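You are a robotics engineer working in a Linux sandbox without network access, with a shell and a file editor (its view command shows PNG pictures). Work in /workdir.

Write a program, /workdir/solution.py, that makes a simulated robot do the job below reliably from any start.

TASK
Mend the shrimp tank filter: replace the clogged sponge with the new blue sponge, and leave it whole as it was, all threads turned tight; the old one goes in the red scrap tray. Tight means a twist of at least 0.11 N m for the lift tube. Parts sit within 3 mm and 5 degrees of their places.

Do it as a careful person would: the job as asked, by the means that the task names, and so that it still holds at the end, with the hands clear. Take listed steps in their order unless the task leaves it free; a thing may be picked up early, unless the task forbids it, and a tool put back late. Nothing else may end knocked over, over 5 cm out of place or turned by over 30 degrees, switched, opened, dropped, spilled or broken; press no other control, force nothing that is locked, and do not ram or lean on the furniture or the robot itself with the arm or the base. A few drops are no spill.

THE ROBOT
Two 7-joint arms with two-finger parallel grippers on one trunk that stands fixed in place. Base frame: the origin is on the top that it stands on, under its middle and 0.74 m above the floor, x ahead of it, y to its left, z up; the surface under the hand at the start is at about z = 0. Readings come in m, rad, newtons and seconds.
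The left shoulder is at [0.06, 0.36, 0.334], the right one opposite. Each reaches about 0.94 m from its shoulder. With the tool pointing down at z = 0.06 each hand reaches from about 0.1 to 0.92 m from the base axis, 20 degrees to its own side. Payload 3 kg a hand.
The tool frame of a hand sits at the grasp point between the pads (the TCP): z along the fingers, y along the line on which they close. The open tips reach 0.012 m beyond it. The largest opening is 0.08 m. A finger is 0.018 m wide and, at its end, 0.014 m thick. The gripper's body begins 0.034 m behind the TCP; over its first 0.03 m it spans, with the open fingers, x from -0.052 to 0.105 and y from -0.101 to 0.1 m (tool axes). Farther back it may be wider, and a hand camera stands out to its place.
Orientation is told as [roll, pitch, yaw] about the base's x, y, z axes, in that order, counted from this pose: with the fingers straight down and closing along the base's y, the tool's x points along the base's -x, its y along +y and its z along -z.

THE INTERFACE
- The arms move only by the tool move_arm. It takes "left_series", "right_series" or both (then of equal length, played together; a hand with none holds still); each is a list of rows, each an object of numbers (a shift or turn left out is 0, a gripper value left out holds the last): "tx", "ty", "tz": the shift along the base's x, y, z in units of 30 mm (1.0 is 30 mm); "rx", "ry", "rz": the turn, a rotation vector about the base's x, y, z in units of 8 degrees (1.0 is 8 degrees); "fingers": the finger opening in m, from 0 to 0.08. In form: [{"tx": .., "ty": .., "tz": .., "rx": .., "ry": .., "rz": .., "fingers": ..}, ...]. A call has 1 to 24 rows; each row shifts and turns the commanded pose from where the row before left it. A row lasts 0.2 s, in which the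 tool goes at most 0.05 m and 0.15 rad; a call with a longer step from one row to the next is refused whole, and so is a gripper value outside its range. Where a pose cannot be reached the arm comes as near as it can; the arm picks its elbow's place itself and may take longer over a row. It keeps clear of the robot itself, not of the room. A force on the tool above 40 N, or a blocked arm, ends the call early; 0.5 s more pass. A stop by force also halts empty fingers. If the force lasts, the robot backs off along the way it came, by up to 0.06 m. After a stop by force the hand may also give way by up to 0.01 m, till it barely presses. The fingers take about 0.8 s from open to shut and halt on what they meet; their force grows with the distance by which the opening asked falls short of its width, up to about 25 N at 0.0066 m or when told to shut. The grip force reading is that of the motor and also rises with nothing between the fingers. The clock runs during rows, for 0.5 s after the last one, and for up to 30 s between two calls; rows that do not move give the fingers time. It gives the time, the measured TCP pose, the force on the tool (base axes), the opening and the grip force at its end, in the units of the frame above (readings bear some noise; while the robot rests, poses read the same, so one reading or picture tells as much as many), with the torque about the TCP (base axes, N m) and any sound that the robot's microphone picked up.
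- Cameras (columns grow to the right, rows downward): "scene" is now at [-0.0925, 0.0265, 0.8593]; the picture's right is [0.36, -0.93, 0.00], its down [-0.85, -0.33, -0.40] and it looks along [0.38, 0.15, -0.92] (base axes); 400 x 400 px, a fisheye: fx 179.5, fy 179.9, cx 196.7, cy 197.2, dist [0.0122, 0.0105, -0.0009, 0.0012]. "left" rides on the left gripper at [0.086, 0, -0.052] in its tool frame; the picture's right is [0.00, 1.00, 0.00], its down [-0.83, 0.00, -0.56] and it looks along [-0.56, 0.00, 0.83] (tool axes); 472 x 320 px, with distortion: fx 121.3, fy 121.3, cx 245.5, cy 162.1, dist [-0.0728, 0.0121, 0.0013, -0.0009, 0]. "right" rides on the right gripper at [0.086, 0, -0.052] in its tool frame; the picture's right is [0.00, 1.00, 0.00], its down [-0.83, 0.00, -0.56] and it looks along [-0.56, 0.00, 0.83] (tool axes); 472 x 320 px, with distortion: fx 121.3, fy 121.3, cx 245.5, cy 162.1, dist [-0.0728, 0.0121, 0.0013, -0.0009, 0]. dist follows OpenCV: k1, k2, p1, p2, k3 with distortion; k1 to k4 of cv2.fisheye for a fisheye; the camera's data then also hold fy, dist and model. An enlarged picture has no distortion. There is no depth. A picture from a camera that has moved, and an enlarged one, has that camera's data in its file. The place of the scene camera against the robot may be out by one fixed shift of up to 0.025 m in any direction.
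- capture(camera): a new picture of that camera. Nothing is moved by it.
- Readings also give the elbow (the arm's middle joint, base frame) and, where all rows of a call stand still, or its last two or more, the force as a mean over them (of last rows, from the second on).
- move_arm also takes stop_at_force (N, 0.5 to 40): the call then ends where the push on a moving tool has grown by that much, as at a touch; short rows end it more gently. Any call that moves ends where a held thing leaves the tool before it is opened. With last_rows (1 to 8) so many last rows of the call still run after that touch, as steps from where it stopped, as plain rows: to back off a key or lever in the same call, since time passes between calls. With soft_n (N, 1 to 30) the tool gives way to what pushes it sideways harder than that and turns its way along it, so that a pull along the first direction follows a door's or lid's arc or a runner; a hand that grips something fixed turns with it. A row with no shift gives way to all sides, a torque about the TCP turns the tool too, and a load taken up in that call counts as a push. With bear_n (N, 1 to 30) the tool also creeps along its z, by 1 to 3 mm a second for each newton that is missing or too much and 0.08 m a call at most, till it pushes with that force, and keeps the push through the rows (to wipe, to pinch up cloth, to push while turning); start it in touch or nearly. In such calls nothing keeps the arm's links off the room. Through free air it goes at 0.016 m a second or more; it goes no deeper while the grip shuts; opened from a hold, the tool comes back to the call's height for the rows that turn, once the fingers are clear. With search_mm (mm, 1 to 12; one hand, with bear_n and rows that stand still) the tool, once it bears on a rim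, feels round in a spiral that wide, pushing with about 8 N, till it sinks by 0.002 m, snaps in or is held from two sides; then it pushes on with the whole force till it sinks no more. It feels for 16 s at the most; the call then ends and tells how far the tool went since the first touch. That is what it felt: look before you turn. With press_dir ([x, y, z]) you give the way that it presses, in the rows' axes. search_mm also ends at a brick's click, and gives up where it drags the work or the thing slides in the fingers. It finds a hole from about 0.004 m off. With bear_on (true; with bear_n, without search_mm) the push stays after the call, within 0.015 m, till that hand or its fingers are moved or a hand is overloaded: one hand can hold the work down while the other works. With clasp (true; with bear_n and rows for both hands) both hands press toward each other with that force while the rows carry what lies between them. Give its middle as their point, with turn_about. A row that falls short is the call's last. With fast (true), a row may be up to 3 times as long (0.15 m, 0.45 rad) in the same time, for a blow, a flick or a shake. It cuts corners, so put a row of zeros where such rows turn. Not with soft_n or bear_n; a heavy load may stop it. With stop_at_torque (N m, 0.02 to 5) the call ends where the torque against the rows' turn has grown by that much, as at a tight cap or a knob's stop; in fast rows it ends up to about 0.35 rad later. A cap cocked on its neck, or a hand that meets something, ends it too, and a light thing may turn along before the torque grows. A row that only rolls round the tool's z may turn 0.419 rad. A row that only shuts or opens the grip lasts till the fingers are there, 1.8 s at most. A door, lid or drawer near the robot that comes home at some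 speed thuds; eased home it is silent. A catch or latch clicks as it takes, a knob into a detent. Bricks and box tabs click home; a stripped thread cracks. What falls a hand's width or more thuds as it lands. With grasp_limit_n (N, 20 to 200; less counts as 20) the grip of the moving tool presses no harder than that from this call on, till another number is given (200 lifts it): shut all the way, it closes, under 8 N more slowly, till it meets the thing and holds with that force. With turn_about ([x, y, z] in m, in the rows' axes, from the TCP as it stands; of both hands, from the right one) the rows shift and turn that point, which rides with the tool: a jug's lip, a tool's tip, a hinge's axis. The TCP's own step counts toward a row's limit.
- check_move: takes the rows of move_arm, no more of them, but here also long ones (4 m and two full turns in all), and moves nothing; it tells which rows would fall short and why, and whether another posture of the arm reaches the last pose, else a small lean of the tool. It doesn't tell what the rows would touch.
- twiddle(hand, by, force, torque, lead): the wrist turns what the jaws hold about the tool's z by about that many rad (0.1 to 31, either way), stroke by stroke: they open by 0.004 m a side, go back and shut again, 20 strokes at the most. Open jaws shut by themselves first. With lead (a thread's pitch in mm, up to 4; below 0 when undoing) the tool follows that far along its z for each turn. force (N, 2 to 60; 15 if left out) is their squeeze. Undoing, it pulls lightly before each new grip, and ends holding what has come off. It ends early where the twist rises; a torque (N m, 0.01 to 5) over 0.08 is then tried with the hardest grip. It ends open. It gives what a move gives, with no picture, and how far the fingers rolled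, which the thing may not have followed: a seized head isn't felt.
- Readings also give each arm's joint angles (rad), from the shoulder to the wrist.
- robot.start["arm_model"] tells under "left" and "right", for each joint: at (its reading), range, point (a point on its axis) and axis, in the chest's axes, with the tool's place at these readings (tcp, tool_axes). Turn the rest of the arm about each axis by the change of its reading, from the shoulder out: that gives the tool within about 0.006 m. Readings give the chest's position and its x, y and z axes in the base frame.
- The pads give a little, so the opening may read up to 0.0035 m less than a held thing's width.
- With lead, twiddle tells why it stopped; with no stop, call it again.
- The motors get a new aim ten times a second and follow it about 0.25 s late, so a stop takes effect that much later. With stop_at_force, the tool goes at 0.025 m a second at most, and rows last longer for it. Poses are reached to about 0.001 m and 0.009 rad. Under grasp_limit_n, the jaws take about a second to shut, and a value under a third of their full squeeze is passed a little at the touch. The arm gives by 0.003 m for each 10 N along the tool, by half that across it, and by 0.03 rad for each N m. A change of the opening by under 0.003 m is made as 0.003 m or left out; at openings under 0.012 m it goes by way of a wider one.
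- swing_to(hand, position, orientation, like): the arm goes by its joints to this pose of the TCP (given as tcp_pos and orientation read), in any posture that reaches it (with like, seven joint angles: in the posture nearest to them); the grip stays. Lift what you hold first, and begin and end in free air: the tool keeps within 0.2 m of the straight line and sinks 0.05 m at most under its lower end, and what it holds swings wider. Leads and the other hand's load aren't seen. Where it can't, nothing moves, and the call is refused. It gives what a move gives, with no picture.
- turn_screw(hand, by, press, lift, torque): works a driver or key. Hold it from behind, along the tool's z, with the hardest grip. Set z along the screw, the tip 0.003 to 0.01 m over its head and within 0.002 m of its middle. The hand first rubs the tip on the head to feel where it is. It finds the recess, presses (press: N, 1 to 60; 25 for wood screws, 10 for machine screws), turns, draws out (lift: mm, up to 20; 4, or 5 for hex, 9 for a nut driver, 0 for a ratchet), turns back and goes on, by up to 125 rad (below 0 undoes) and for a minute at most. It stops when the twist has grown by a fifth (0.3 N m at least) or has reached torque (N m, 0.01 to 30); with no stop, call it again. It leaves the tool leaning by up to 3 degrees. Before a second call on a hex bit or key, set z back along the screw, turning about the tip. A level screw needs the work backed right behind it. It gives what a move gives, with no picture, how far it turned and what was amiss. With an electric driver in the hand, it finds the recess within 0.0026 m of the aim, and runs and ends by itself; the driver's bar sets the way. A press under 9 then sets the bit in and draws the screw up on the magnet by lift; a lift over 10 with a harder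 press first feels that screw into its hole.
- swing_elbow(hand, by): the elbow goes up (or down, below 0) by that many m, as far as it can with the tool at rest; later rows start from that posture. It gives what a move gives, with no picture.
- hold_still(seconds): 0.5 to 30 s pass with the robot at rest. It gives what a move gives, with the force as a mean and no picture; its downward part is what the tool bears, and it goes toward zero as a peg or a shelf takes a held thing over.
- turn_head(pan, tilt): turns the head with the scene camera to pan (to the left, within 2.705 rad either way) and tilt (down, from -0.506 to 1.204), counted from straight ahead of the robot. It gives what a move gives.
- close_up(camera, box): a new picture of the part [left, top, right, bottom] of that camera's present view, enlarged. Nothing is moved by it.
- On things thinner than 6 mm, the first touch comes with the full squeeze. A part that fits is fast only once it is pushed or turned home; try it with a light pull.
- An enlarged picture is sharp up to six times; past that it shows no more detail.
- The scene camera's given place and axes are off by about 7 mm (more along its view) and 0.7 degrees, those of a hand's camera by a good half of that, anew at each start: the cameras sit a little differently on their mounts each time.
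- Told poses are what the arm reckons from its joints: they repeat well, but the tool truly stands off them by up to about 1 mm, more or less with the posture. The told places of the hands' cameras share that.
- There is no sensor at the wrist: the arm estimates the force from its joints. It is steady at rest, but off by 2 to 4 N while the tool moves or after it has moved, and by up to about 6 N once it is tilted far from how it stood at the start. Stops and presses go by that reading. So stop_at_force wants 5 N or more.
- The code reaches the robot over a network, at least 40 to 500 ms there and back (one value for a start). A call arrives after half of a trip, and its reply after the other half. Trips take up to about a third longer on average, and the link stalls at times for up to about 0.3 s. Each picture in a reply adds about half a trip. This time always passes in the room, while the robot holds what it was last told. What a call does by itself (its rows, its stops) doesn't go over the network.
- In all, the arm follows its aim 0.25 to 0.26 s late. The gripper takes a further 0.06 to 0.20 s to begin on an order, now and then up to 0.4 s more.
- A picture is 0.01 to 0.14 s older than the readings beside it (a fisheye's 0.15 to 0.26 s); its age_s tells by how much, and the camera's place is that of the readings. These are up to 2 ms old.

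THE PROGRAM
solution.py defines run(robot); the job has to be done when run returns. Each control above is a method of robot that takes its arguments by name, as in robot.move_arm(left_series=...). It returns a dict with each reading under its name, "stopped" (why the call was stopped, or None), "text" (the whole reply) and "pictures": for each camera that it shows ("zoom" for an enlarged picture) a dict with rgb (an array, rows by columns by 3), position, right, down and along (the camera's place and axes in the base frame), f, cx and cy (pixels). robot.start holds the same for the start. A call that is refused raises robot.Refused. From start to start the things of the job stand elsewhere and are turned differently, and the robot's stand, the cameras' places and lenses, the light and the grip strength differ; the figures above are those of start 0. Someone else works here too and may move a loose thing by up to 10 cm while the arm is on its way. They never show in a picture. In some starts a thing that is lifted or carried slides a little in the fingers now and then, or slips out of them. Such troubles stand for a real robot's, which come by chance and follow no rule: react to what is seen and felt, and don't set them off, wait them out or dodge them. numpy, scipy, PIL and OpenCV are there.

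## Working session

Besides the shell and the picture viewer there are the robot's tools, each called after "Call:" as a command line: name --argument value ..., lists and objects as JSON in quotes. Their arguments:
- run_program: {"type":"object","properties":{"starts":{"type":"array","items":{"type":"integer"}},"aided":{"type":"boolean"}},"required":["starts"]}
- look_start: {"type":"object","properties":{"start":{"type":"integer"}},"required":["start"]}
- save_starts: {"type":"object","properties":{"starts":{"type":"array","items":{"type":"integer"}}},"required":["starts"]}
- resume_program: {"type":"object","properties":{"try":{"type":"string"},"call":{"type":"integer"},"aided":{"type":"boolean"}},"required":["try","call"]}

Start 0 reads:
clock: 0.0
left_tcp_pos: [0.3414, 0.4437, 0.3438]
left_orientation: [0.0, 0.0, 0.002]
left_force: [0.0, 0.0, 0.0]
left_wrist_torque: [0.02, -0.01, 0.0]
left_opening: 0.0799
left_finger_force: 0.0
left_joint angles: [-0.262, -0.852, -0.024, 2.77, -0.021, 1.223, -0.269]
left_elbow: [-0.1179, 0.3152, 0.6041]
right_tcp_pos: [0.4777, 0.0843, 0.3941]
right_orientation: [0.0, 0.002, -0.002]
right_force: [0.0, 0.1, 0.0]
right_wrist_torque: [0.03, 0.0, -0.01]
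right_opening: 0.0799
right_finger_force: 0.0
right_joint angles: [0.737, 0.157, 0.086, 1.709, -0.014, 1.279, 0.827]
right_elbow: [0.1519, -0.267, 0.6329]
chest position: [-0.0, -0.0, 0.3339]
chest axes: [[1.0, -0.0002, 0.0], [0.0002, 1.0, 0.0], [0.0, 0.0, 1.0]]
head pan, tilt: [0.374, 1.157]
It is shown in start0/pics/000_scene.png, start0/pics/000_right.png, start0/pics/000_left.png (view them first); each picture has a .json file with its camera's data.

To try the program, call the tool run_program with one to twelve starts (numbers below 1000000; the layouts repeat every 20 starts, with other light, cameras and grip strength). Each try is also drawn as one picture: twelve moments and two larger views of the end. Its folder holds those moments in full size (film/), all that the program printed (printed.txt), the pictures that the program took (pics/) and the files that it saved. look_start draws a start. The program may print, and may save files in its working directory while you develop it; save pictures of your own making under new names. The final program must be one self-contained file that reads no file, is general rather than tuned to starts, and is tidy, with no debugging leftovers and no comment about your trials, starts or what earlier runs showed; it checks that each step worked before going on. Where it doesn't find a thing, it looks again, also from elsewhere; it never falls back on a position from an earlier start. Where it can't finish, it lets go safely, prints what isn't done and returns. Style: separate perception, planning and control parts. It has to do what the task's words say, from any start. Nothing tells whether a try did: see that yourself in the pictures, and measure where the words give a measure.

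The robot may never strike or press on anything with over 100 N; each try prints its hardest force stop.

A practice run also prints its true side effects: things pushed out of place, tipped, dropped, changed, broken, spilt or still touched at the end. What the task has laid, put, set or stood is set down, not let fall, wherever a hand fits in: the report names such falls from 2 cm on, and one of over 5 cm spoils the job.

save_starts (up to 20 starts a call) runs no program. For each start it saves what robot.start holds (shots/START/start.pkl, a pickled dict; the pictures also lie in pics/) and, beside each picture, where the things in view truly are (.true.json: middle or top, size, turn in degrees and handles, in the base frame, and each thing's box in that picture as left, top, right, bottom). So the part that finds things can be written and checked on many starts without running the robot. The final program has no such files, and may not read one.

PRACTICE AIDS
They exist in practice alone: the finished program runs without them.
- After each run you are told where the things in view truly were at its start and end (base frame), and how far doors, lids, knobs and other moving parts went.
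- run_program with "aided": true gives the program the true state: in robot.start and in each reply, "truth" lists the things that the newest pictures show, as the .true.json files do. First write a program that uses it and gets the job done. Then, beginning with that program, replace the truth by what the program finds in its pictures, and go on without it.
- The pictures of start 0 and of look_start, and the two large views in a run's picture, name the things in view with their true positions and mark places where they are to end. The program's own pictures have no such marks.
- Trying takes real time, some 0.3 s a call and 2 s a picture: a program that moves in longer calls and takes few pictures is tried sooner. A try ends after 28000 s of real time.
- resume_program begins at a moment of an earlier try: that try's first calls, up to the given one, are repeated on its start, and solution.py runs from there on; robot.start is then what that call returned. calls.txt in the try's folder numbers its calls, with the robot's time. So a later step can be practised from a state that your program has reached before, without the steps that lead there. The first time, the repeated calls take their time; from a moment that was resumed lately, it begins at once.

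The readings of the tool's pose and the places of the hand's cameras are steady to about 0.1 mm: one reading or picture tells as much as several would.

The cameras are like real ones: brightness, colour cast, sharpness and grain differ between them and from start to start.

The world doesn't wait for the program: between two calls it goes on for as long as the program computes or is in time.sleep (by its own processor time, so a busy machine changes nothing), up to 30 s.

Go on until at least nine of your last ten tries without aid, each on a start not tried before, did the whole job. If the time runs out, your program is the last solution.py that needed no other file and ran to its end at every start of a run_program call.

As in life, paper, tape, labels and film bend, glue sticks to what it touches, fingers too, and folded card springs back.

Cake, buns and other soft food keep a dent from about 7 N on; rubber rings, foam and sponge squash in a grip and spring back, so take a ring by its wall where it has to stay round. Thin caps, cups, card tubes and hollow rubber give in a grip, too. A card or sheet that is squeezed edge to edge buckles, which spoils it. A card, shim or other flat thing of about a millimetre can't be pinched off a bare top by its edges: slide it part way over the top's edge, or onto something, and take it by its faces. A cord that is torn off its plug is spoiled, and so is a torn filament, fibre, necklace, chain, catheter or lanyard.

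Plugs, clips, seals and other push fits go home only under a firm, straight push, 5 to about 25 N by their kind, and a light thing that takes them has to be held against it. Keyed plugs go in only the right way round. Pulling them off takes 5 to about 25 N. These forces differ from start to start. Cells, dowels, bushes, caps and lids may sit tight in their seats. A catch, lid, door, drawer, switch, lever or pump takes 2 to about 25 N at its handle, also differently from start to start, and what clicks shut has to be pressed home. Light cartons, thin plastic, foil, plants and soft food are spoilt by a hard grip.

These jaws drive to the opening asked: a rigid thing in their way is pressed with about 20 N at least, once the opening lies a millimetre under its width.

```bash
cd /workdir; ls -laR . | head -50; cat start0/pics/*.json
```

```text
.:
total 16
drwxr-xr-x  4 agent agent 4096 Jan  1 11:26 .
drwxr-xr-x 22 root  root  4096 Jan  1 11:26 ..
drwxr-xr-x  2 agent agent 4096 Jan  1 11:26 pics
drwxr-xr-x  3 agent agent 4096 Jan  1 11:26 start0

./pics:
total 8
drwxr-xr-x 2 agent agent 4096 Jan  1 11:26 .
drwxr-xr-x 4 agent agent 4096 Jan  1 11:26 ..

./start0:
total 12
drwxr-xr-x 3 agent agent 4096 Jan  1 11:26 .
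drwxr-xr-x 4 agent agent 4096 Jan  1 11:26 ..
drwxr-xr-x 2 agent agent 4096 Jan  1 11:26 pics

./start0/pics:
total 716
drwxr-xr-x 2 agent agent   4096 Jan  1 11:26 .
drwxr-xr-x 3 agent agent   4096 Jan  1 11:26 ..
-rw-r--r-- 1 agent agent    275 Jan  1  1970 000_left.json
-rw-r--r-- 1 agent agent 213414 Jan  1  1970 000_left.png
-rw-r--r-- 1 agent agent    274 Jan  1  1970 000_right.json
-rw-r--r-- 1 agent agent 226754 Jan  1  1970 000_right.png
-rw-r--r-- 1 agent agent    273 Jan  1  1970 000_scene.json
-rw-r--r-- 1 agent agent 266149 Jan  1  1970 000_scene.png
{"position": [0.2547, 0.4434, 0.3958], "right": [-0.0015, 1.0, -0.0007], "down": [0.8276, 0.0017, 0.5614], "along": [0.5614, 0.0003, -0.8276], "f": 121.3, "cx": 245.5, "cy": 162.1, "fy": 121.3, "dist": [-0.0728, 0.0121, 0.0013, -0.0009, 0], "model": "radial", "age_s": 0.051}{"position": [0.3914, 0.0847, 0.4459], "right": [0.0008, 1.0, -0.0018], "down": [0.8281, 0.0004, 0.5607], "along": [0.5607, -0.002, -0.8281], "f": 121.3, "cx": 245.5, "cy": 162.1, "fy": 121.3, "dist": [-0.0728, 0.0121, 0.0013, -0.0009, 0], "model": "radial", "age_s": 0.033}{"position": [-0.0925, 0.0265, 0.8593], "right": [0.3642, -0.9313, 0.0], "down": [-0.8525, -0.3334, -0.4027], "along": [0.375, 0.1466, -0.9153], "f": 179.5, "cx": 196.7, "cy": 197.2, "fy": 179.9, "dist": [0.0122, 0.0105, -0.0009, 0.0012], "model": "fisheye", "age_s": 0.17}
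```

View /workdir/start0/pics/000_scene.png

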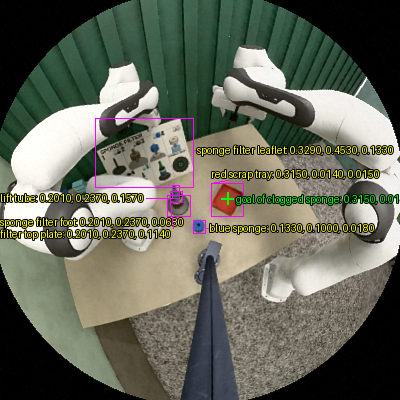

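View /workdir/start0/pics/000_right.png

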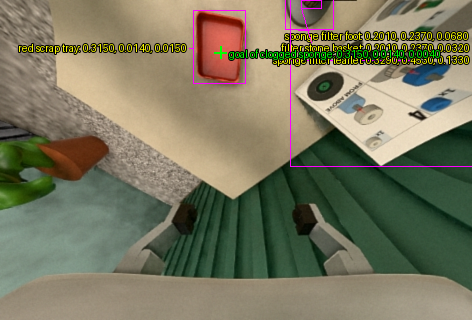

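View /workdir/start0/pics/000_left.png

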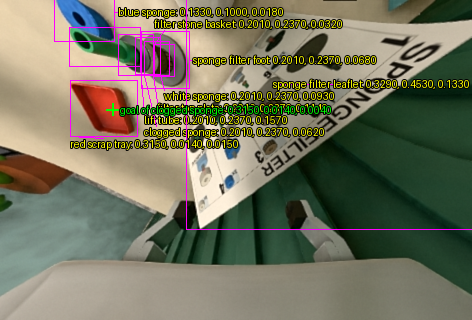

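Call:
save_starts --starts '[0,1,2,3,4,5,6,7,8,9,10,11,12,13,14,15,16,17,18,19]'

```text
shots/0: start.pkl, pics/000_scene.true.json, pics/000_right.true.json, pics/000_left.true.json
shots/1: start.pkl, pics/000_scene.true.json, pics/000_right.true.json, pics/000_left.true.json
shots/2: start.pkl, pics/000_scene.true.json, pics/000_right.true.json, pics/000_left.true.json
shots/3: start.pkl, pics/000_scene.true.json, pics/000_right.true.json, pics/000_left.true.json
shots/4: start.pkl, pics/000_scene.true.json, pics/000_right.true.json, pics/000_left.true.json
shots/5: start.pkl, pics/000_scene.true.json, pics/000_right.true.json, pics/000_left.true.json
shots/6: start.pkl, pics/000_scene.true.json, pics/000_right.true.json, pics/000_left.true.json
shots/7: start.pkl, pics/000_scene.true.json, pics/000_right.true.json, pics/000_left.true.json
shots/8: start.pkl, pics/000_scene.true.json, pics/000_right.true.json, pics/000_left.true.json
shots/9: start.pkl, pics/000_scene.true.json, pics/000_right.true.json, pics/000_left.true.json
shots/10: start.pkl, pics/000_scene.true.json, pics/000_right.true.json, pics/000_left.true.json
shots/11: start.pkl, pics/000_scene.true.json, pics/000_right.true.json, pics/000_left.true.json
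shots/12: start.pkl, pics/000_scene.true.json, pics/000_right.true.json, pics/000_left.true.json
shots/13: start.pkl, pics/000_scene.true.json, pics/000_right.true.json, pics/000_left.true.json
shots/14: start.pkl, pics/000_scene.true.json, pics/000_right.true.json, pics/000_left.true.json
shots/15: start.pkl, pics/000_scene.true.json, pics/000_right.true.json, pics/000_left.true.json
shots/16: start.pkl, pics/000_scene.true.json, pics/000_right.true.json, pics/000_left.true.json
shots/17: start.pkl, pics/000_scene.true.json, pics/000_right.true.json, pics/000_left.true.json
shots/18: start.pkl, pics/000_scene.true.json, pics/000_right.true.json, pics/000_left.true.json
shots/19: start.pkl, pics/000_scene.true.json, pics/000_right.true.json, pics/000_left.true.json
```

```bash
cd /workdir; ls; ls shots/0 shots/0/pics; cat shots/0/pics/*.true.json; nproc; free -g; python3 -V; pip list 2>/dev/null
```

```text
pics
shots
start0
shots/0:
pics
start.pkl

shots/0/pics:
000_left.json
000_left.png
000_left.true.json
000_right.json
000_right.png
000_right.true.json
000_scene.json
000_scene.png
000_scene.true.json
{"time_s": 0.0, "things": [{"name": "sponge filter foot", "centre": [0.201, 0.237, 0.068], "size": [0.116, 0.116, 0.136], "yaw": 25.0, "tilt": 0, "foot_top_z": [0.0, 0.136], "box": [141, 31, 189, 88]}, {"name": "filter stone basket", "centre": [0.201, 0.237, 0.032], "size": [0.056, 0.056, 0.024], "yaw": 25.0, "tilt": 0, "foot_top_z": [0.02, 0.044], "box": [154, 44, 174, 76]}, {"name": "blue sponge", "centre": [0.133, 0.1, 0.018], "size": [0.056, 0.056, 0.036], "yaw": 23.0, "tilt": 0, "foot_top_z": [0.0, 0.036], "box": [54, -9, 114, 41]}, {"name": "white sponge", "centre": [0.201, 0.237, 0.093], "size": [0.056, 0.056, 0.026], "yaw": 25.0, "tilt": 0, "foot_top_z": [0.08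, 0.106], "box": [135, 37, 160, 74]}, {"name": "filter top plate", "centre": [0.201, 0.237, 0.114], "size": [0.056, 0.056, 0.016], "yaw": 25.0, "tilt": 0, "foot_top_z": [0.106, 0.122], "box": [118, 34, 153, 75]}, {"name": "lift tube", "centre": [0.201, 0.237, 0.157], "size": [0.032, 0.032, 0.07], "yaw": 25.0, "tilt": 0, "foot_top_z": [0.122, 0.192], "box": [69, 27, 140, 66]}, {"name": "clogged sponge", "centre": [0.201, 0.237, 0.062], "size": [0.056, 0.056, 0.036], "yaw": 25.0, "tilt": 0, "foot_top_z": [0.044, 0.08], "box": [144, 41, 169, 75]}, {"name": "filter scrap", "top": [0.315, 0.014, 0.004], "size": [0.132, 0.112], "yaw": -9.0}, {"name": "sponge filter leaflet", "centre": [0.329, 0.453, 0.133], "size": [0.42, 0.193, 0.265], "yaw": -43.0, "tilt": 0, "foot_top_z": [0.0, 0.265], "box": [186, -10, 512, 229]}, {"name": "red scrap tray", "centre": [0.315, 0.014, 0.015], "size": [0.14, 0.12, 0.03], "yaw": -9.0, "tilt": 0, "foot_top_z": [0.0, 0.03], "box": [70, 80, 137, 136]}]}{"time_s": 0.0, "things": [{"name": "sponge filter foot", "centre": [0.201, 0.237, 0.068], "size": [0.116, 0.116, 0.136], "yaw": 25.0, "tilt": 0, "foot_top_z": [0.0, 0.136], "box": [285, -1, 333, 29]}, {"name": "filter stone basket", "centre": [0.201, 0.237, 0.032], "size": [0.056, 0.056, 0.024], "yaw": 25.0, "tilt": 0, "foot_top_z": [0.02, 0.044], "box": [301, 0, 321, 8]}, {"name": "blue sponge", "centre": [0.133, 0.1, 0.018], "size": [0.056, 0.056, 0.036], "yaw": 23.0, "tilt": 0, "foot_top_z": [0.0, 0.036]}, {"name": "white sponge", "centre": [0.201, 0.237, 0.093], "size": [0.056, 0.056, 0.026], "yaw": 25.0, "tilt": 0, "foot_top_z": [0.08, 0.106]}, {"name": "filter top plate", "centre": [0.201, 0.237, 0.114], "size": [0.056, 0.056, 0.016], "yaw": 25.0, "tilt": 0, "foot_top_z": [0.106, 0.122]}, {"name":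 "lift tube", "centre": [0.201, 0.237, 0.157], "size": [0.032, 0.032, 0.07], "yaw": 25.0, "tilt": 0, "foot_top_z": [0.122, 0.192]}, {"name": "clogged sponge", "centre": [0.201, 0.237, 0.062], "size": [0.056, 0.056, 0.036], "yaw": 25.0, "tilt": 0, "foot_top_z": [0.044, 0.08]}, {"name": "filter scrap", "top": [0.315, 0.014, 0.004], "size": [0.132, 0.112], "yaw": -9.0}, {"name": "sponge filter leaflet", "centre": [0.329, 0.453, 0.133], "size": [0.42, 0.193, 0.265], "yaw": -43.0, "tilt": 0, "foot_top_z": [0.0, 0.265], "box": [290, -40, 545, 166]}, {"name": "red scrap tray", "centre": [0.315, 0.014, 0.015], "size": [0.14, 0.12, 0.03], "yaw": -9.0, "tilt": 0, "foot_top_z": [0.0, 0.03], "box": [193, 10, 245, 83]}]}{"time_s": 0.0, "things": [{"name": "sponge filter foot", "centre": [0.201, 0.237, 0.068], "size": [0.116, 0.116, 0.136], "yaw": 25.0, "tilt": 0, "foot_top_z": [0.0, 0.136], "box": [167, 195, 190, 216]}, {"name": "filter stone basket", "centre": [0.201, 0.237, 0.032], "size": [0.056, 0.056, 0.024], "yaw": 25.0, "tilt": 0, "foot_top_z": [0.02, 0.044]}, {"name": "blue sponge", "centre": [0.133, 0.1, 0.018], "size": [0.056, 0.056, 0.036], "yaw": 23.0, "tilt": 0, "foot_top_z": [0.0, 0.036], "box": [193, 220, 205, 233]}, {"name": "white sponge", "centre": [0.201, 0.237, 0.093], "size": [0.056, 0.056, 0.026], "yaw": 25.0, "tilt": 0, "foot_top_z": [0.08, 0.106]}, {"name": "filter top plate", "centre": [0.201, 0.237, 0.114], "size": [0.056, 0.056, 0.016], "yaw": 25.0, "tilt": 0, "foot_top_z": [0.106, 0.122], "box": [170, 191, 182, 202]}, {"name": "lift tube", "centre": [0.201, 0.237, 0.157], "size": [0.032, 0.032, 0.07], "yaw": 25.0, "tilt": 0, "foot_top_z": [0.122, 0.192], "box": [172, 185, 179, 198]}, {"name": "clogged sponge", "centre": [0.201, 0.237, 0.062], "size": [0.056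, 0.056, 0.036], "yaw": 25.0, "tilt": 0, "foot_top_z": [0.044, 0.08]}, {"name": "filter scrap", "top": [0.315, 0.014, 0.004], "size": [0.132, 0.112], "yaw": -9.0}, {"name": "sponge filter leaflet", "centre": [0.329, 0.453, 0.133], "size": [0.42, 0.193, 0.265], "yaw": -43.0, "tilt": 0, "foot_top_z": [0.0, 0.265], "box": [95, 118, 193, 187]}, {"name": "red scrap tray", "centre": [0.315, 0.014, 0.015], "size": [0.14, 0.12, 0.03], "yaw": -9.0, "tilt": 0, "foot_top_z": [0.0, 0.03], "box": [211, 183, 243, 216]}]}2
               total        used        free      shared  buff/cache   available
Mem:               3           0           3           0           0           3
Swap:              0           0           0
Python 3.13.15
```

```bash
cd /workdir; cat > summ.py <<'E'
import json,pickle,numpy as np
for s in range(20):
    d=pickle.load(open(f'shots/{s}/start.pkl','rb'))
    t=json.load(open(f'shots/{s}/pics/000_scene.true.json'))['things']
    print('---',s,'L',d['left_tcp_pos'],d['left_orientation'],'R',d['right_tcp_pos'],d['right_orientation'],d.get('head pan, tilt'), d['chest position'])
    for x in t:
        print('   ',x['name'],x.get('centre',x.get('top')),x['size'],x['yaw'],x.get('foot_top_z'))
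E
python3 summ.py; python3 -c "
import pickle
d=pickle.load(open('/workdir/shots/0/start.pkl','rb'))
for k,v in d.items():
    if k=='pictures':
        for c,p in v.items(): print(c,{a:(b.shape if a=='rgb' else b) for a,b in p.items()})
    else: print(k,':',v)
"; python3 -c "import cv2,scipy,numpy;print(cv2.__version__,scipy.__version__,numpy.__version__)"; python3 -c "import matplotlib; print(matplotlib.__version__)"
```

```text
--- 0 L [0.3414, 0.4437, 0.3438] [0.0, 0.0, 0.002] R [0.4777, 0.0843, 0.3941] [0.0, 0.002, -0.002] [0.374, 1.157] [-0.0, -0.0, 0.3339]
    sponge filter foot [0.201, 0.237, 0.068] [0.116, 0.116, 0.136] 25.0 [0.0, 0.136]
    filter stone basket [0.201, 0.237, 0.032] [0.056, 0.056, 0.024] 25.0 [0.02, 0.044]
    blue sponge [0.133, 0.1, 0.018] [0.056, 0.056, 0.036] 23.0 [0.0, 0.036]
    white sponge [0.201, 0.237, 0.093] [0.056, 0.056, 0.026] 25.0 [0.08, 0.106]
    filter top plate [0.201, 0.237, 0.114] [0.056, 0.056, 0.016] 25.0 [0.106, 0.122]
    lift tube [0.201, 0.237, 0.157] [0.032, 0.032, 0.07] 25.0 [0.122, 0.192]
    clogged sponge [0.201, 0.237, 0.062] [0.056, 0.056, 0.036] 25.0 [0.044, 0.08]
    filter scrap [0.315, 0.014, 0.004] [0.132, 0.112] -9.0 None
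    sponge filter leaflet [0.329, 0.453, 0.133] [0.42, 0.193, 0.265] -43.0 [0.0, 0.265]
    red scrap tray [0.315, 0.014, 0.015] [0.14, 0.12, 0.03] -9.0 [0.0, 0.03]
--- 1 L [0.4975, 0.4498, 0.4085] [0.0, 0.0, 0.0] R [0.6296, -0.063, 0.318] [0.0, 0.0, 0.0] [-0.183, 1.201] [0.0001, 0.0001, 0.334]
    sponge filter foot [0.251, 0.137, 0.068] [0.116, 0.116, 0.136] -27.0 [0.0, 0.136]
    filter stone basket [0.251, 0.137, 0.032] [0.056, 0.056, 0.024] -27.0 [0.02, 0.044]
    blue sponge [0.431, 0.164, 0.018] [0.056, 0.056, 0.036] 122.0 [0.0, 0.036]
    white sponge [0.251, 0.137, 0.093] [0.056, 0.056, 0.026] -27.0 [0.08, 0.106]
    filter top plate [0.251, 0.137, 0.114] [0.056, 0.056, 0.016] -27.0 [0.106, 0.122]
    lift tube [0.251, 0.137, 0.157] [0.032, 0.032, 0.07] -27.0 [0.122, 0.192]
    clogged sponge [0.251, 0.137, 0.062] [0.056, 0.056, 0.036] -27.0 [0.044, 0.08]
    filter scrap [0.411, -0.089, 0.004] [0.132, 0.112] -163.0 None
    sponge filter leaflet [0.489, 0.331, 0.133] [0.42, 0.193, 0.265] -47.0 [0.0, 0.265]
    red scrap tray [0.411, -0.089, 0.015] [0.14, 0.12, 0.03] -163.0 [0.0, 0.03]
--- 2 L [0.4654, 0.3108, 0.3373] [0.0, 0.0, 0.0] R [0.6484, -0.1504, 0.3659] [0.002, -0.002, -0.002] [0.258, 1.178] [0.0002, 0.0, 0.3341]
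    sponge filter foot [0.234, 0.142, 0.068] [0.116, 0.116, 0.136] -55.0 [0.0, 0.136]
    filter stone basket [0.234, 0.142, 0.032] [0.056, 0.056, 0.024] -55.0 [0.02, 0.044]
    blue sponge [0.373, 0.008, 0.018] [0.056, 0.056, 0.036] 37.0 [0.0, 0.036]
    white sponge [0.234, 0.142, 0.093] [0.056, 0.056, 0.026] -55.0 [0.08, 0.106]
    filter top plate [0.234, 0.142, 0.114] [0.056, 0.056, 0.016] -55.0 [0.106, 0.122]
    lift tube [0.234, 0.142, 0.157] [0.032, 0.032, 0.07] -55.0 [0.122, 0.192]
    clogged sponge [0.234, 0.142, 0.062] [0.056, 0.056, 0.036] -55.0 [0.044, 0.08]
    filter scrap [0.517, -0.101, 0.004] [0.132, 0.112] -53.0 None
    sponge filter leaflet [0.458, 0.272, 0.133] [0.42, 0.193, 0.265] -38.0 [0.0, 0.265]
    red scrap tray [0.517, -0.101, 0.015] [0.14, 0.12, 0.03] -53.0 [0.0, 0.03]
--- 3 L [0.4437, 0.514, 0.324] [0.001, 0.002, 0.0] R [0.5328, 0.0713, 0.3683] [0.0, 0.0, 0.0] [0.12, 1.201] [-0.0002, 0.0001, 0.3341]
    sponge filter foot [0.347, 0.3, 0.068] [0.116, 0.116, 0.136] -76.0 [0.0, 0.136]
    filter stone basket [0.347, 0.3, 0.032] [0.056, 0.056, 0.024] -76.0 [0.02, 0.044]
    blue sponge [0.194, 0.241, 0.018] [0.056, 0.056, 0.036] -136.0 [0.0, 0.036]
    white sponge [0.347, 0.3, 0.093] [0.056, 0.056, 0.026] -76.0 [0.08, 0.106]
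    filter top plate [0.347, 0.3, 0.114] [0.056, 0.056, 0.016] -76.0 [0.106, 0.122]
    lift tube [0.347, 0.3, 0.157] [0.032, 0.032, 0.07] -76.0 [0.122, 0.192]
    clogged sponge [0.347, 0.3, 0.062] [0.056, 0.056, 0.036] -76.0 [0.044, 0.08]
    filter scrap [0.364, 0.056, 0.004] [0.132, 0.112] 11.0 None
    sponge filter leaflet [0.441, 0.497, 0.133] [0.42, 0.193, 0.265] -45.0 [0.0, 0.265]
    red scrap tray [0.364, 0.056, 0.015] [0.14, 0.12, 0.03] 11.0 [0.0, 0.03]
--- 4 L [0.5402, 0.4341, 0.3837] [0.0, 0.0, -0.002] R [0.4854, 0.0069, 0.398] [0.0, 0.0, -0.002] [0.346, 1.201] [-0.0001, 0.0001, 0.3342]
    sponge filter foot [0.293, 0.216, 0.068] [0.116, 0.116, 0.136] -38.0 [0.0, 0.136]
    filter stone basket [0.293, 0.216, 0.032] [0.056, 0.056, 0.024] -38.0 [0.02, 0.044]
    blue sponge [0.533, 0.074, 0.018] [0.056, 0.056, 0.036] -41.0 [0.0, 0.036]
    white sponge [0.293, 0.216, 0.093] [0.056, 0.056, 0.026] -38.0 [0.08, 0.106]
    filter top plate [0.293, 0.216, 0.114] [0.056, 0.056, 0.016] -38.0 [0.106, 0.122]
    lift tube [0.293, 0.216, 0.157] [0.032, 0.032, 0.07] -38.0 [0.122, 0.192]
    clogged sponge [0.293, 0.216, 0.062] [0.056, 0.056, 0.036] -38.0 [0.044, 0.08]
    filter scrap [0.6, -0.061, 0.004] [0.132, 0.112] -61.0 None
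    sponge filter leaflet [0.52, 0.353, 0.133] [0.42, 0.193, 0.265] -42.0 [0.0, 0.265]
    red scrap tray [0.6, -0.061, 0.015] [0.14, 0.12, 0.03] -61.0 [0.0, 0.03]
--- 5 L [0.3258, 0.4495, 0.4146] [0.0, 0.0, 0.0] R [0.4789, 0.076, 0.3514] [0.0, 0.0, 0.0] [0.696, 1.178] [-0.0, -0.0001, 0.3339]
    sponge filter foot [0.2, 0.238, 0.068] [0.116, 0.116, 0.136] -34.0 [0.0, 0.136]
    filter stone basket [0.2, 0.238, 0.032] [0.056, 0.056, 0.024] -34.0 [0.02, 0.044]
    blue sponge [0.178, 0.043, 0.018] [0.056, 0.056, 0.036] -34.0 [0.0, 0.036]
    white sponge [0.2, 0.238, 0.093] [0.056, 0.056, 0.026] -34.0 [0.08, 0.106]
    filter top plate [0.2, 0.238, 0.114] [0.056, 0.056, 0.016] -34.0 [0.106, 0.122]
    lift tube [0.2, 0.238, 0.157] [0.032, 0.032, 0.07] -34.0 [0.122, 0.192]
    clogged sponge [0.2, 0.238, 0.062] [0.056, 0.056, 0.036] -34.0 [0.044, 0.08]
    filter scrap [0.44, -0.03, 0.004] [0.132, 0.112] -46.0 None
    sponge filter leaflet [0.34, 0.402, 0.133] [0.42, 0.193, 0.265] -36.0 [0.0, 0.265]
    red scrap tray [0.44, -0.03, 0.015] [0.14, 0.12, 0.03] -46.0 [0.0, 0.03]
--- 6 L [0.3598, 0.4809, 0.397] [0.0, 0.0, 0.0] R [0.6005, 0.0383, 0.3628] [0.0, 0.0, 0.0] [0.405, 0.977] [-0.0001, 0.0, 0.3338]
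    sponge filter foot [0.17, 0.21, 0.068] [0.116, 0.116, 0.136] 22.0 [0.0, 0.136]
    filter stone basket [0.17, 0.21, 0.032] [0.056, 0.056, 0.024] 22.0 [0.02, 0.044]
    blue sponge [0.266, 0.066, 0.018] [0.056, 0.056, 0.036] 84.0 [0.0, 0.036]
    white sponge [0.17, 0.21, 0.093] [0.056, 0.056, 0.026] 22.0 [0.08, 0.106]
    filter top plate [0.17, 0.21, 0.114] [0.056, 0.056, 0.016] 22.0 [0.106, 0.122]
    lift tube [0.17, 0.21, 0.157] [0.032, 0.032, 0.07] 22.0 [0.122, 0.192]
    clogged sponge [0.17, 0.21, 0.062] [0.056, 0.056, 0.036] 22.0 [0.044, 0.08]
    filter scrap [0.41, -0.043, 0.004] [0.132, 0.112] -46.0 None
    sponge filter leaflet [0.262, 0.446, 0.133] [0.42, 0.193, 0.265] -56.0 [0.0, 0.265]
    red scrap tray [0.41, -0.043, 0.015] [0.14, 0.12, 0.03] -46.0 [0.0, 0.03]
--- 7 L [0.5022, 0.4459, 0.3321] [0.0, 0.0, 0.0] R [0.5639, -0.0265, 0.3607] [0.0, 0.0, 0.0] [0.01, 1.201] [0.0001, 0.0, 0.3341]
    sponge filter foot [0.303, 0.168, 0.068] [0.116, 0.116, 0.136] -113.0 [0.0, 0.136]
    filter stone basket [0.303, 0.168, 0.032] [0.056, 0.056, 0.024] -113.0 [0.02, 0.044]
    blue sponge [0.252, -0.001, 0.018] [0.056, 0.056, 0.036] -67.0 [0.0, 0.036]
    white sponge [0.303, 0.168, 0.093] [0.056, 0.056, 0.026] -113.0 [0.08, 0.106]
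    filter top plate [0.303, 0.168, 0.114] [0.056, 0.056, 0.016] -113.0 [0.106, 0.122]
    lift tube [0.303, 0.168, 0.157] [0.032, 0.032, 0.07] -113.0 [0.122, 0.192]
    clogged sponge [0.303, 0.168, 0.062] [0.056, 0.056, 0.036] -113.0 [0.044, 0.08]
    filter scrap [0.522, -0.07, 0.004] [0.132, 0.112] -39.0 None
    sponge filter leaflet [0.416, 0.407, 0.133] [0.42, 0.193, 0.265] -30.0 [0.0, 0.265]
    red scrap tray [0.522, -0.07, 0.015] [0.14, 0.12, 0.03] -39.0 [0.0, 0.03]
--- 8 L [0.3667, 0.4978, 0.4209] [0.0, 0.002, 0.0] R [0.4844, 0.0274, 0.4066] [0.0, 0.0, 0.002] [-0.307, 1.201] [-0.0001, -0.0001, 0.334]
    sponge filter foot [0.219, 0.206, 0.068] [0.116, 0.116, 0.136] 11.0 [0.0, 0.136]
    filter stone basket [0.219, 0.206, 0.032] [0.056, 0.056, 0.024] 11.0 [0.02, 0.044]
    blue sponge [0.467, 0.112, 0.018] [0.056, 0.056, 0.036] -144.0 [0.0, 0.036]
    white sponge [0.219, 0.206, 0.093] [0.056, 0.056, 0.026] 11.0 [0.08, 0.106]
    filter top plate [0.219, 0.206, 0.114] [0.056, 0.056, 0.016] 11.0 [0.106, 0.122]
    lift tube [0.219, 0.206, 0.157] [0.032, 0.032, 0.07] 11.0 [0.122, 0.192]
    clogged sponge [0.219, 0.206, 0.062] [0.056, 0.056, 0.036] 11.0 [0.044, 0.08]
    filter scrap [0.616, 0.135, 0.004] [0.132, 0.112] -40.0 None
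    sponge filter leaflet [0.405, 0.493, 0.133] [0.42, 0.193, 0.265] -50.0 [0.0, 0.265]
    red scrap tray [0.616, 0.135, 0.015] [0.14, 0.12, 0.03] -40.0 [0.0, 0.03]
--- 9 L [0.3562, 0.4409, 0.3833] [-0.004, -0.003, 0.003] R [0.5456, 0.0003, 0.3683] [0.0, 0.0, 0.0] [0.599, 1.201] [-0.0001, -0.0001, 0.3339]
    sponge filter foot [0.262, 0.288, 0.068] [0.116, 0.116, 0.136] -70.0 [0.0, 0.136]
    filter stone basket [0.262, 0.288, 0.032] [0.056, 0.056, 0.024] -70.0 [0.02, 0.044]
    blue sponge [0.344, 0.126, 0.018] [0.056, 0.056, 0.036] 167.0 [0.0, 0.036]
    white sponge [0.262, 0.288, 0.093] [0.056, 0.056, 0.026] -70.0 [0.08, 0.106]
    filter top plate [0.262, 0.288, 0.114] [0.056, 0.056, 0.016] -70.0 [0.106, 0.122]
    lift tube [0.262, 0.288, 0.157] [0.032, 0.032, 0.07] -70.0 [0.122, 0.192]
    clogged sponge [0.262, 0.288, 0.062] [0.056, 0.056, 0.036] -70.0 [0.044, 0.08]
    filter scrap [0.374, -0.088, 0.004] [0.132, 0.112] 54.0 None
    sponge filter leaflet [0.437, 0.411, 0.133] [0.42, 0.193, 0.265] -50.0 [0.0, 0.265]
    red scrap tray [0.374, -0.088, 0.015] [0.14, 0.12, 0.03] 54.0 [0.0, 0.03]
--- 10 L [0.4483, 0.3812, 0.332] [0.0, 0.0, 0.0] R [0.5809, -0.1409, 0.3954] [0.0, 0.0, 0.0] [0.639, 0.824] [-0.0, 0.0, 0.3339]
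    sponge filter foot [0.291, 0.142, 0.068] [0.116, 0.116, 0.136] -5.0 [0.0, 0.136]
    filter stone basket [0.291, 0.142, 0.032] [0.056, 0.056, 0.024] -5.0 [0.02, 0.044]
    blue sponge [0.441, 0.052, 0.018] [0.056, 0.056, 0.036] 44.0 [0.0, 0.036]
    white sponge [0.291, 0.142, 0.093] [0.056, 0.056, 0.026] -5.0 [0.08, 0.106]
    filter top plate [0.291, 0.142, 0.114] [0.056, 0.056, 0.016] -5.0 [0.106, 0.122]
    lift tube [0.291, 0.142, 0.157] [0.032, 0.032, 0.07] -5.0 [0.122, 0.192]
    clogged sponge [0.291, 0.142, 0.062] [0.056, 0.056, 0.036] -5.0 [0.044, 0.08]
    filter scrap [0.422, -0.125, 0.004] [0.132, 0.112] -73.0 None
    sponge filter leaflet [0.409, 0.404, 0.133] [0.42, 0.193, 0.265] -55.0 [0.0, 0.265]
    red scrap tray [0.422, -0.125, 0.015] [0.14, 0.12, 0.03] -73.0 [0.0, 0.03]
--- 11 L [0.4542, 0.4818, 0.3776] [-0.002, 0.0, 0.0] R [0.5495, 0.107, 0.3309] [0.0, 0.0, 0.0] [0.187, 1.201] [0.0001, 0.0002, 0.3338]
    sponge filter foot [0.251, 0.334, 0.068] [0.116, 0.116, 0.136] -82.0 [0.0, 0.136]
    filter stone basket [0.251, 0.334, 0.032] [0.056, 0.056, 0.024] -82.0 [0.02, 0.044]
    blue sponge [0.413, 0.115, 0.018] [0.056, 0.056, 0.036] -44.0 [0.0, 0.036]
    white sponge [0.251, 0.334, 0.093] [0.056, 0.056, 0.026] -82.0 [0.08, 0.106]
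    filter top plate [0.251, 0.334, 0.114] [0.056, 0.056, 0.016] -82.0 [0.106, 0.122]
    lift tube [0.251, 0.334, 0.157] [0.032, 0.032, 0.07] -82.0 [0.122, 0.192]
    clogged sponge [0.251, 0.334, 0.062] [0.056, 0.056, 0.036] -82.0 [0.044, 0.08]
    filter scrap [0.392, -0.063, 0.004] [0.132, 0.112] 8.0 None
    sponge filter leaflet [0.466, 0.429, 0.133] [0.42, 0.193, 0.265] -49.0 [0.0, 0.265]
    red scrap tray [0.392, -0.063, 0.015] [0.14, 0.12, 0.03] 8.0 [0.0, 0.03]
--- 12 L [0.3404, 0.5154, 0.3468] [0.0, 0.0, 0.0] R [0.4778, 0.0824, 0.3895] [0.0, 0.0, 0.0] [-0.295, 1.049] [-0.0, -0.0001, 0.3338]
    sponge filter foot [0.339, 0.285, 0.068] [0.116, 0.116, 0.136] -52.0 [0.0, 0.136]
    filter stone basket [0.339, 0.285, 0.032] [0.056, 0.056, 0.024] -52.0 [0.02, 0.044]
    blue sponge [0.33, 0.056, 0.018] [0.056, 0.056, 0.036] -66.0 [0.0, 0.036]
    white sponge [0.339, 0.285, 0.093] [0.056, 0.056, 0.026] -52.0 [0.08, 0.106]
    filter top plate [0.339, 0.285, 0.114] [0.056, 0.056, 0.016] -52.0 [0.106, 0.122]
    lift tube [0.339, 0.285, 0.157] [0.032, 0.032, 0.07] -52.0 [0.122, 0.192]
    clogged sponge [0.339, 0.285, 0.062] [0.056, 0.056, 0.036] -52.0 [0.044, 0.08]
    filter scrap [0.556, 0.073, 0.004] [0.132, 0.112] -36.0 None
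    sponge filter leaflet [0.526, 0.391, 0.133] [0.42, 0.193, 0.265] -46.0 [0.0, 0.265]
    red scrap tray [0.556, 0.073, 0.015] [0.14, 0.12, 0.03] -36.0 [0.0, 0.03]
--- 13 L [0.3457, 0.4432, 0.3182] [0.0, 0.0, -0.002] R [0.5565, 0.067, 0.35] [-0.002, 0.0, -0.002] [0.485, 0.86] [-0.0, -0.0002, 0.3339]
    sponge filter foot [0.125, 0.144, 0.068] [0.116, 0.116, 0.136] -25.0 [0.0, 0.136]
    filter stone basket [0.125, 0.144, 0.032] [0.056, 0.056, 0.024] -25.0 [0.02, 0.044]
    blue sponge [0.179, -0.027, 0.018] [0.056, 0.056, 0.036] -87.0 [0.0, 0.036]
    filter top plate [0.125, 0.144, 0.114] [0.056, 0.056, 0.016] -25.0 [0.106, 0.122]
    lift tube [0.125, 0.144, 0.157] [0.032, 0.032, 0.07] -25.0 [0.122, 0.192]
    clogged sponge [0.125, 0.144, 0.062] [0.056, 0.056, 0.036] -25.0 [0.044, 0.08]
    filter scrap [0.41, 0.026, 0.004] [0.132, 0.112] 141.0 None
    sponge filter leaflet [0.404, 0.312, 0.133] [0.42, 0.193, 0.265] -46.0 [0.0, 0.265]
    red scrap tray [0.41, 0.026, 0.015] [0.14, 0.12, 0.03] 141.0 [0.0, 0.03]
    water test box [0.142, 0.721, 0.05] [0.07, 0.035, 0.1] -50.0 [0.0, 0.1]
--- 14 L [0.3711, 0.5012, 0.4135] [-0.002, 0.002, -0.001] R [0.4787, 0.0779, 0.3955] [0.0, 0.0, 0.0] [-0.262, 1.14] [0.0, 0.0, 0.3339]
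    sponge filter foot [0.145, 0.167, 0.068] [0.116, 0.116, 0.136] -63.0 [0.0, 0.136]
    filter stone basket [0.145, 0.167, 0.032] [0.056, 0.056, 0.024] -63.0 [0.02, 0.044]
    blue sponge [0.398, 0.133, 0.018] [0.056, 0.056, 0.036] -95.0 [0.0, 0.036]
    white sponge [0.145, 0.167, 0.093] [0.056, 0.056, 0.026] -63.0 [0.08, 0.106]
    filter top plate [0.145, 0.167, 0.114] [0.056, 0.056, 0.016] -63.0 [0.106, 0.122]
    lift tube [0.145, 0.167, 0.157] [0.032, 0.032, 0.07] -63.0 [0.122, 0.192]
    clogged sponge [0.145, 0.167, 0.062] [0.056, 0.056, 0.036] -63.0 [0.044, 0.08]
    filter scrap [0.438, -0.059, 0.004] [0.132, 0.112] -48.0 None
    sponge filter leaflet [0.434, 0.411, 0.133] [0.42, 0.193, 0.265] -44.0 [0.0, 0.265]
    red scrap tray [0.438, -0.059, 0.015] [0.14, 0.12, 0.03] -48.0 [0.0, 0.03]
--- 15 L [0.372, 0.5136, 0.3601] [0.002, 0.004, -0.005] R [0.5552, 0.0725, 0.3459] [0.0, -0.002, -0.002] [-0.148, 1.201] [0.0002, -0.0001, 0.334]
    sponge filter foot [0.371, 0.3, 0.068] [0.116, 0.116, 0.136] -90.0 [0.0, 0.136]
    filter stone basket [0.371, 0.3, 0.032] [0.056, 0.056, 0.024] -90.0 [0.02, 0.044]
    blue sponge [0.233, 0.159, 0.018] [0.056, 0.056, 0.036] 28.0 [0.0, 0.036]
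    white sponge [0.371, 0.3, 0.093] [0.056, 0.056, 0.026] -90.0 [0.08, 0.106]
    filter top plate [0.371, 0.3, 0.114] [0.056, 0.056, 0.016] -90.0 [0.106, 0.122]
    lift tube [0.371, 0.3, 0.157] [0.032, 0.032, 0.07] -90.0 [0.122, 0.192]
    clogged sponge [0.371, 0.3, 0.062] [0.056, 0.056, 0.036] -90.0 [0.044, 0.08]
    filter scrap [0.516, 0.166, 0.004] [0.132, 0.112] -26.0 None
    sponge filter leaflet [0.475, 0.505, 0.133] [0.42, 0.193, 0.265] -46.0 [0.0, 0.265]
    red scrap tray [0.516, 0.166, 0.015] [0.14, 0.12, 0.03] -26.0 [0.0, 0.03]
--- 16 L [0.4085, 0.5334, 0.3867] [0.0, 0.002, -0.002] R [0.485, 0.009, 0.3536] [0.0, 0.002, 0.0] [0.389, 0.953] [0.0, -0.0, 0.3341]
    sponge filter foot [0.196, 0.266, 0.068] [0.116, 0.116, 0.136] -75.0 [0.0, 0.136]
    filter stone basket [0.196, 0.266, 0.032] [0.056, 0.056, 0.024] -75.0 [0.02, 0.044]
    blue sponge [0.258, 0.12, 0.018] [0.056, 0.056, 0.036] 140.0 [0.0, 0.036]
    white sponge [0.196, 0.266, 0.093] [0.056, 0.056, 0.026] -75.0 [0.08, 0.106]
    filter top plate [0.196, 0.266, 0.114] [0.056, 0.056, 0.016] -75.0 [0.106, 0.122]
    lift tube [0.196, 0.266, 0.157] [0.032, 0.032, 0.07] -75.0 [0.122, 0.192]
    clogged sponge [0.196, 0.266, 0.062] [0.056, 0.056, 0.036] -75.0 [0.044, 0.08]
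    filter scrap [0.435, 0.015, 0.004] [0.132, 0.112] -28.0 None
    sponge filter leaflet [0.371, 0.442, 0.133] [0.42, 0.193, 0.265] -50.0 [0.0, 0.265]
    red scrap tray [0.435, 0.015, 0.015] [0.14, 0.12, 0.03] -28.0 [0.0, 0.03]
--- 17 L [0.4002, 0.4651, 0.4119] [0.0, 0.0, 0.0] R [0.5245, 0.017, 0.3215] [0.002, 0.0, -0.002] [-0.037, 0.84] [0.0, 0.0001, 0.3341]
    sponge filter foot [0.272, 0.189, 0.068] [0.116, 0.116, 0.136] 13.0 [0.0, 0.136]
    filter stone basket [0.272, 0.189, 0.032] [0.056, 0.056, 0.024] 13.0 [0.02, 0.044]
    blue sponge [0.327, -0.006, 0.018] [0.056, 0.056, 0.036] 128.0 [0.0, 0.036]
    white sponge [0.272, 0.189, 0.093] [0.056, 0.056, 0.026] 13.0 [0.08, 0.106]
    filter top plate [0.272, 0.189, 0.114] [0.056, 0.056, 0.016] 13.0 [0.106, 0.122]
    lift tube [0.272, 0.189, 0.157] [0.032, 0.032, 0.07] 13.0 [0.122, 0.192]
    clogged sponge [0.272, 0.189, 0.062] [0.056, 0.056, 0.036] 13.0 [0.044, 0.08]
    filter scrap [0.541, 0.192, 0.004] [0.132, 0.112] 40.0 None
    sponge filter leaflet [0.393, 0.463, 0.133] [0.42, 0.193, 0.265] -44.0 [0.0, 0.265]
    red scrap tray [0.541, 0.192, 0.015] [0.14, 0.12, 0.03] 40.0 [0.0, 0.03]
--- 18 L [0.3707, 0.4508, 0.4212] [0.0, 0.0, 0.0] R [0.6316, -0.025, 0.4061] [0.0, 0.0, 0.0] [0.192, 1.108] [0.0, 0.0001, 0.3338]
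    sponge filter foot [0.228, 0.222, 0.068] [0.116, 0.116, 0.136] -20.0 [0.0, 0.136]
    filter stone basket [0.228, 0.222, 0.032] [0.056, 0.056, 0.024] -20.0 [0.02, 0.044]
    blue sponge [0.419, 0.076, 0.018] [0.056, 0.056, 0.036] 13.0 [0.0, 0.036]
    white sponge [0.228, 0.222, 0.093] [0.056, 0.056, 0.026] -20.0 [0.08, 0.106]
    filter top plate [0.228, 0.222, 0.114] [0.056, 0.056, 0.016] -20.0 [0.106, 0.122]
    lift tube [0.228, 0.222, 0.157] [0.032, 0.032, 0.07] -20.0 [0.122, 0.192]
    clogged sponge [0.228, 0.222, 0.062] [0.056, 0.056, 0.036] -20.0 [0.044, 0.08]
    filter scrap [0.452, -0.106, 0.004] [0.132, 0.112] -30.0 None
    sponge filter leaflet [0.476, 0.36, 0.133] [0.42, 0.193, 0.265] -41.0 [0.0, 0.265]
    red scrap tray [0.452, -0.106, 0.015] [0.14, 0.12, 0.03] -30.0 [0.0, 0.03]
--- 19 L [0.3645, 0.3831, 0.4213] [0.0, 0.0, -0.004] R [0.4835, 0.0382, 0.3899] [-0.002, 0.001, 0.0] [0.241, 1.201] [-0.0001, -0.0001, 0.3341]
    sponge filter foot [0.199, 0.239, 0.068] [0.116, 0.116, 0.136] -56.0 [0.0, 0.136]
    filter stone basket [0.199, 0.239, 0.032] [0.056, 0.056, 0.024] -56.0 [0.02, 0.044]
    blue sponge [0.273, 0.007, 0.018] [0.056, 0.056, 0.036] 40.0 [0.0, 0.036]
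    white sponge [0.199, 0.239, 0.093] [0.056, 0.056, 0.026] -56.0 [0.08, 0.106]
    filter top plate [0.199, 0.239, 0.114] [0.056, 0.056, 0.016] -56.0 [0.106, 0.122]
    lift tube [0.199, 0.239, 0.157] [0.032, 0.032, 0.07] -56.0 [0.122, 0.192]
    clogged sponge [0.199, 0.239, 0.062] [0.056, 0.056, 0.036] -56.0 [0.044, 0.08]
    filter scrap [0.467, 0.011, 0.004] [0.132, 0.112] 38.0 None
    sponge filter leaflet [0.36, 0.368, 0.133] [0.42, 0.193, 0.265] -46.0 [0.0, 0.265]
    red scrap tray [0.467, 0.011, 0.015] [0.14, 0.12, 0.03] 38.0 [0.0, 0.03]
stopped : None
text : clock: 0.0
left_tcp_pos: [0.3414, 0.4437, 0.3438]
left_orientation: [0.0, 0.0, 0.002]
left_force: [0.0, 0.0, 0.0]
left_wrist_torque: [0.02, -0.01, 0.0]
left_opening: 0.0799
left_finger_force: 0.0
left_joint angles: [-0.262, -0.852, -0.024, 2.77, -0.021, 1.223, -0.269]
left_elbow: [-0.1179, 0.3152, 0.6041]
right_tcp_pos: [0.4777, 0.0843, 0.3941]
right_orientation: [0.0, 0.002, -0.002]
right_force: [0.0, 0.1, 0.0]
right_wrist_torque: [0.03, 0.0, -0.01]
right_opening: 0.0799
right_finger_force: 0.0
right_joint angles: [0.737, 0.157, 0.086, 1.709, -0.014, 1.279, 0.827]
right_elbow: [0.1519, -0.267, 0.6329]
chest position: [-0.0, -0.0, 0.3339]
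chest axes: [[1.0, -0.0002, 0.0], [0.0002, 1.0, 0.0], [0.0, 0.0, 1.0]]
head pan, tilt: [0.374, 1.157]
clock : 0.0
left_tcp_pos : [0.3414, 0.4437, 0.3438]
left_orientation : [0.0, 0.0, 0.002]
left_force : [0.0, 0.0, 0.0]
left_wrist_torque : [0.02, -0.01, 0.0]
left_opening : 0.0799
left_finger_force : 0.0
left_joint angles : [-0.262, -0.852, -0.024, 2.77, -0.021, 1.223, -0.269]
left_elbow : [-0.1179, 0.3152, 0.6041]
right_tcp_pos : [0.4777, 0.0843, 0.3941]
right_orientation : [0.0, 0.002, -0.002]
right_force : [0.0, 0.1, 0.0]
right_wrist_torque : [0.03, 0.0, -0.01]
right_opening : 0.0799
right_finger_force : 0.0
right_joint angles : [0.737, 0.157, 0.086, 1.709, -0.014, 1.279, 0.827]
right_elbow : [0.1519, -0.267, 0.6329]
chest position : [-0.0, -0.0, 0.3339]
chest axes : [[1.0, -0.0002, 0.0], [0.0002, 1.0, 0.0], [0.0, 0.0, 1.0]]
head pan, tilt : [0.374, 1.157]
scene {'position': array([-0.0925,  0.0265,  0.8593]), 'right': array([ 0.3642, -0.9313,  0.    ]), 'down': array([-0.8525, -0.3334, -0.4027]), 'along': array([ 0.375 ,  0.1466, -0.9153]), 'f': 179.5, 'cx': 196.7, 'cy': 197.2, 'fy': 179.9, 'dist': array([ 0.0122,  0.0105, -0.0009,  0.0012]), 'model': 'fisheye', 'age_s': 0.17, 'rgb': (400, 400, 3)}
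right {'position': array([0.3914, 0.0847, 0.4459]), 'right': array([ 8.0e-04,  1.0e+00, -1.8e-03]), 'down': array([8.281e-01, 4.000e-04, 5.607e-01]), 'along': array([ 0.5607, -0.002 , -0.8281]), 'f': 121.3, 'cx': 245.5, 'cy': 162.1, 'fy': 121.3, 'dist': array([-0.0728,  0.0121,  0.0013, -0.0009,  0.    ]), 'model': 'radial', 'age_s': 0.033, 'rgb': (320, 472, 3)}
left {'position': array([0.2547, 0.4434, 0.3958]), 'right': array([-1.5e-03,  1.0e+00, -7.0e-04]), 'down': array([0.8276, 0.0017, 0.5614]), 'along': array([ 5.614e-01,  3.000e-04, -8.276e-01]), 'f': 121.3, 'cx': 245.5, 'cy': 162.1, 'fy': 121.3, 'dist': array([-0.0728,  0.0121,  0.0013, -0.0009,  0.    ]), 'model': 'radial', 'age_s': 0.051, 'rgb': (320, 472, 3)}
arm_model : {'left': {'at': [-0.2611, -0.85242, -0.02478, 2.77054, -0.02025, 1.22348, -0.26913], 'range': [[-2.86234, 2.86234], [-1.72788, 1.72788], [-2.86234, 2.86234], [0.10472, 3.03687], [-2.86234, 2.86234], [-0.57596, 3.12414], [-3.64774, 2.07694]], 'point': [[0.06, 0.36, 0.0], [0.06, 0.36, 0.0], [-0.1699, 0.2986, 0.208], [-0.118, 0.3146, 0.2701], [0.2566, 0.4202, 0.2169], [0.2566, 0.4202, 0.2169], [0.3414, 0.4437, 0.1099]], 'axis': [[0.0, 0.0, -1.0], [-0.2581, 0.9661, 0.0], [0.7274, 0.1943, -0.6581], [-0.2738, 0.9616, -0.0187], [-0.906, -0.2514, 0.3405], [-0.2672, 0.9636, 0.0003], [0.0002, -0.0003, 1.0]], 'slides': [False, False, False, False, False, False, False], 'tcp': [0.3414, 0.4438, 0.0099], 'tool_axes': [[-1.0, -0.0013, 0.0002], [-0.0013, 1.0, 0.0003], [-0.0002, 0.0003, -1.0]]}, 'right': {'at': [0.73653, 0.15673, 0.08639, 1.70815, -0.01379, 1.27863, 0.82641], 'range': [[-2.86234, 2.86234], [-1.72788, 1.72788], [-2.86234, 2.86234], [0.10472, 3.03687], [-2.86234, 2.86234], [-0.57596, 3.12414], [-3.64774, 2.07694]], 'point': [[0.06, -0.36, 0.0], [0.06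, -0.36, 0.0], [0.0965, -0.3269, 0.3122], [0.1519, -0.2671, 0.2993], [0.4181, 0.0199, 0.2672], [0.4181, 0.0199, 0.2672], [0.4777, 0.0845, 0.1601]], 'axis': [[0.0, 0.0, 1.0], [-0.6717, 0.7408, 0.0], [0.1156, 0.1048, 0.9877], [-0.7323, 0.6808, 0.0135], [0.6489, 0.7037, -0.2893], [-0.7351, 0.678, 0.0003], [-0.001, -0.0007, -1.0]], 'slides': [False, False, False, False, False, False, False], 'tcp': [0.4776, 0.0844, 0.0601], 'tool_axes': [[-1.0, 0.0007, 0.001], [0.0007, 1.0, -0.0007], [-0.001, -0.0007, -1.0]]}}
4.12.0 1.16.1 2.3.5Traceback (most recent call last):
  File "<string>", line 1, in <module>
    import matplotlib; print(matplotlib.__version__)
    ^^^^^^^^^^^^^^^^^
ModuleNotFoundError: No module named 'matplotlib'
```

```bash
cd /workdir; cat > mont.py <<'E'
import sys,cv2,numpy as np
def montage(ims,cols,out,scale=1.0,labels=None):
    ims=[cv2.imread(i) if isinstance(i,str) else i for i in ims]
    if scale!=1: ims=[cv2.resize(i,None,fx=scale,fy=scale,interpolation=cv2.INTER_AREA if scale<1 else cv2.INTER_CUBIC) for i in ims]
    h=max(i.shape[0] for i in ims); w=max(i.shape[1] for i in ims)
    rows=(len(ims)+cols-1)//cols
    M=np.zeros((rows*h,cols*w,3),np.uint8)
    for k,i in enumerate(ims):
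        r,c=divmod(k,cols); M[r*h:r*h+i.shape[0],c*w:c*w+i.shape[1]]=i
        if labels: cv2.putText(M,str(labels[k]),(c*w+3,r*h+14),0,0.5,(0,255,255),1)
    cv2.imwrite(out,M)
if __name__=='__main__':
    out=sys.argv[1]; cols=int(sys.argv[2]); sc=float(sys.argv[3]); f=sys.argv[4:]
    montage(f,cols,out,sc,[x[-28:] for x in f])
E
mkdir -p v; python3 mont.py v/a.png 5 1 $(for i in $(seq 0 19); do echo shots/$i/pics/000_scene.png; done)
```

```text
(no output)
```

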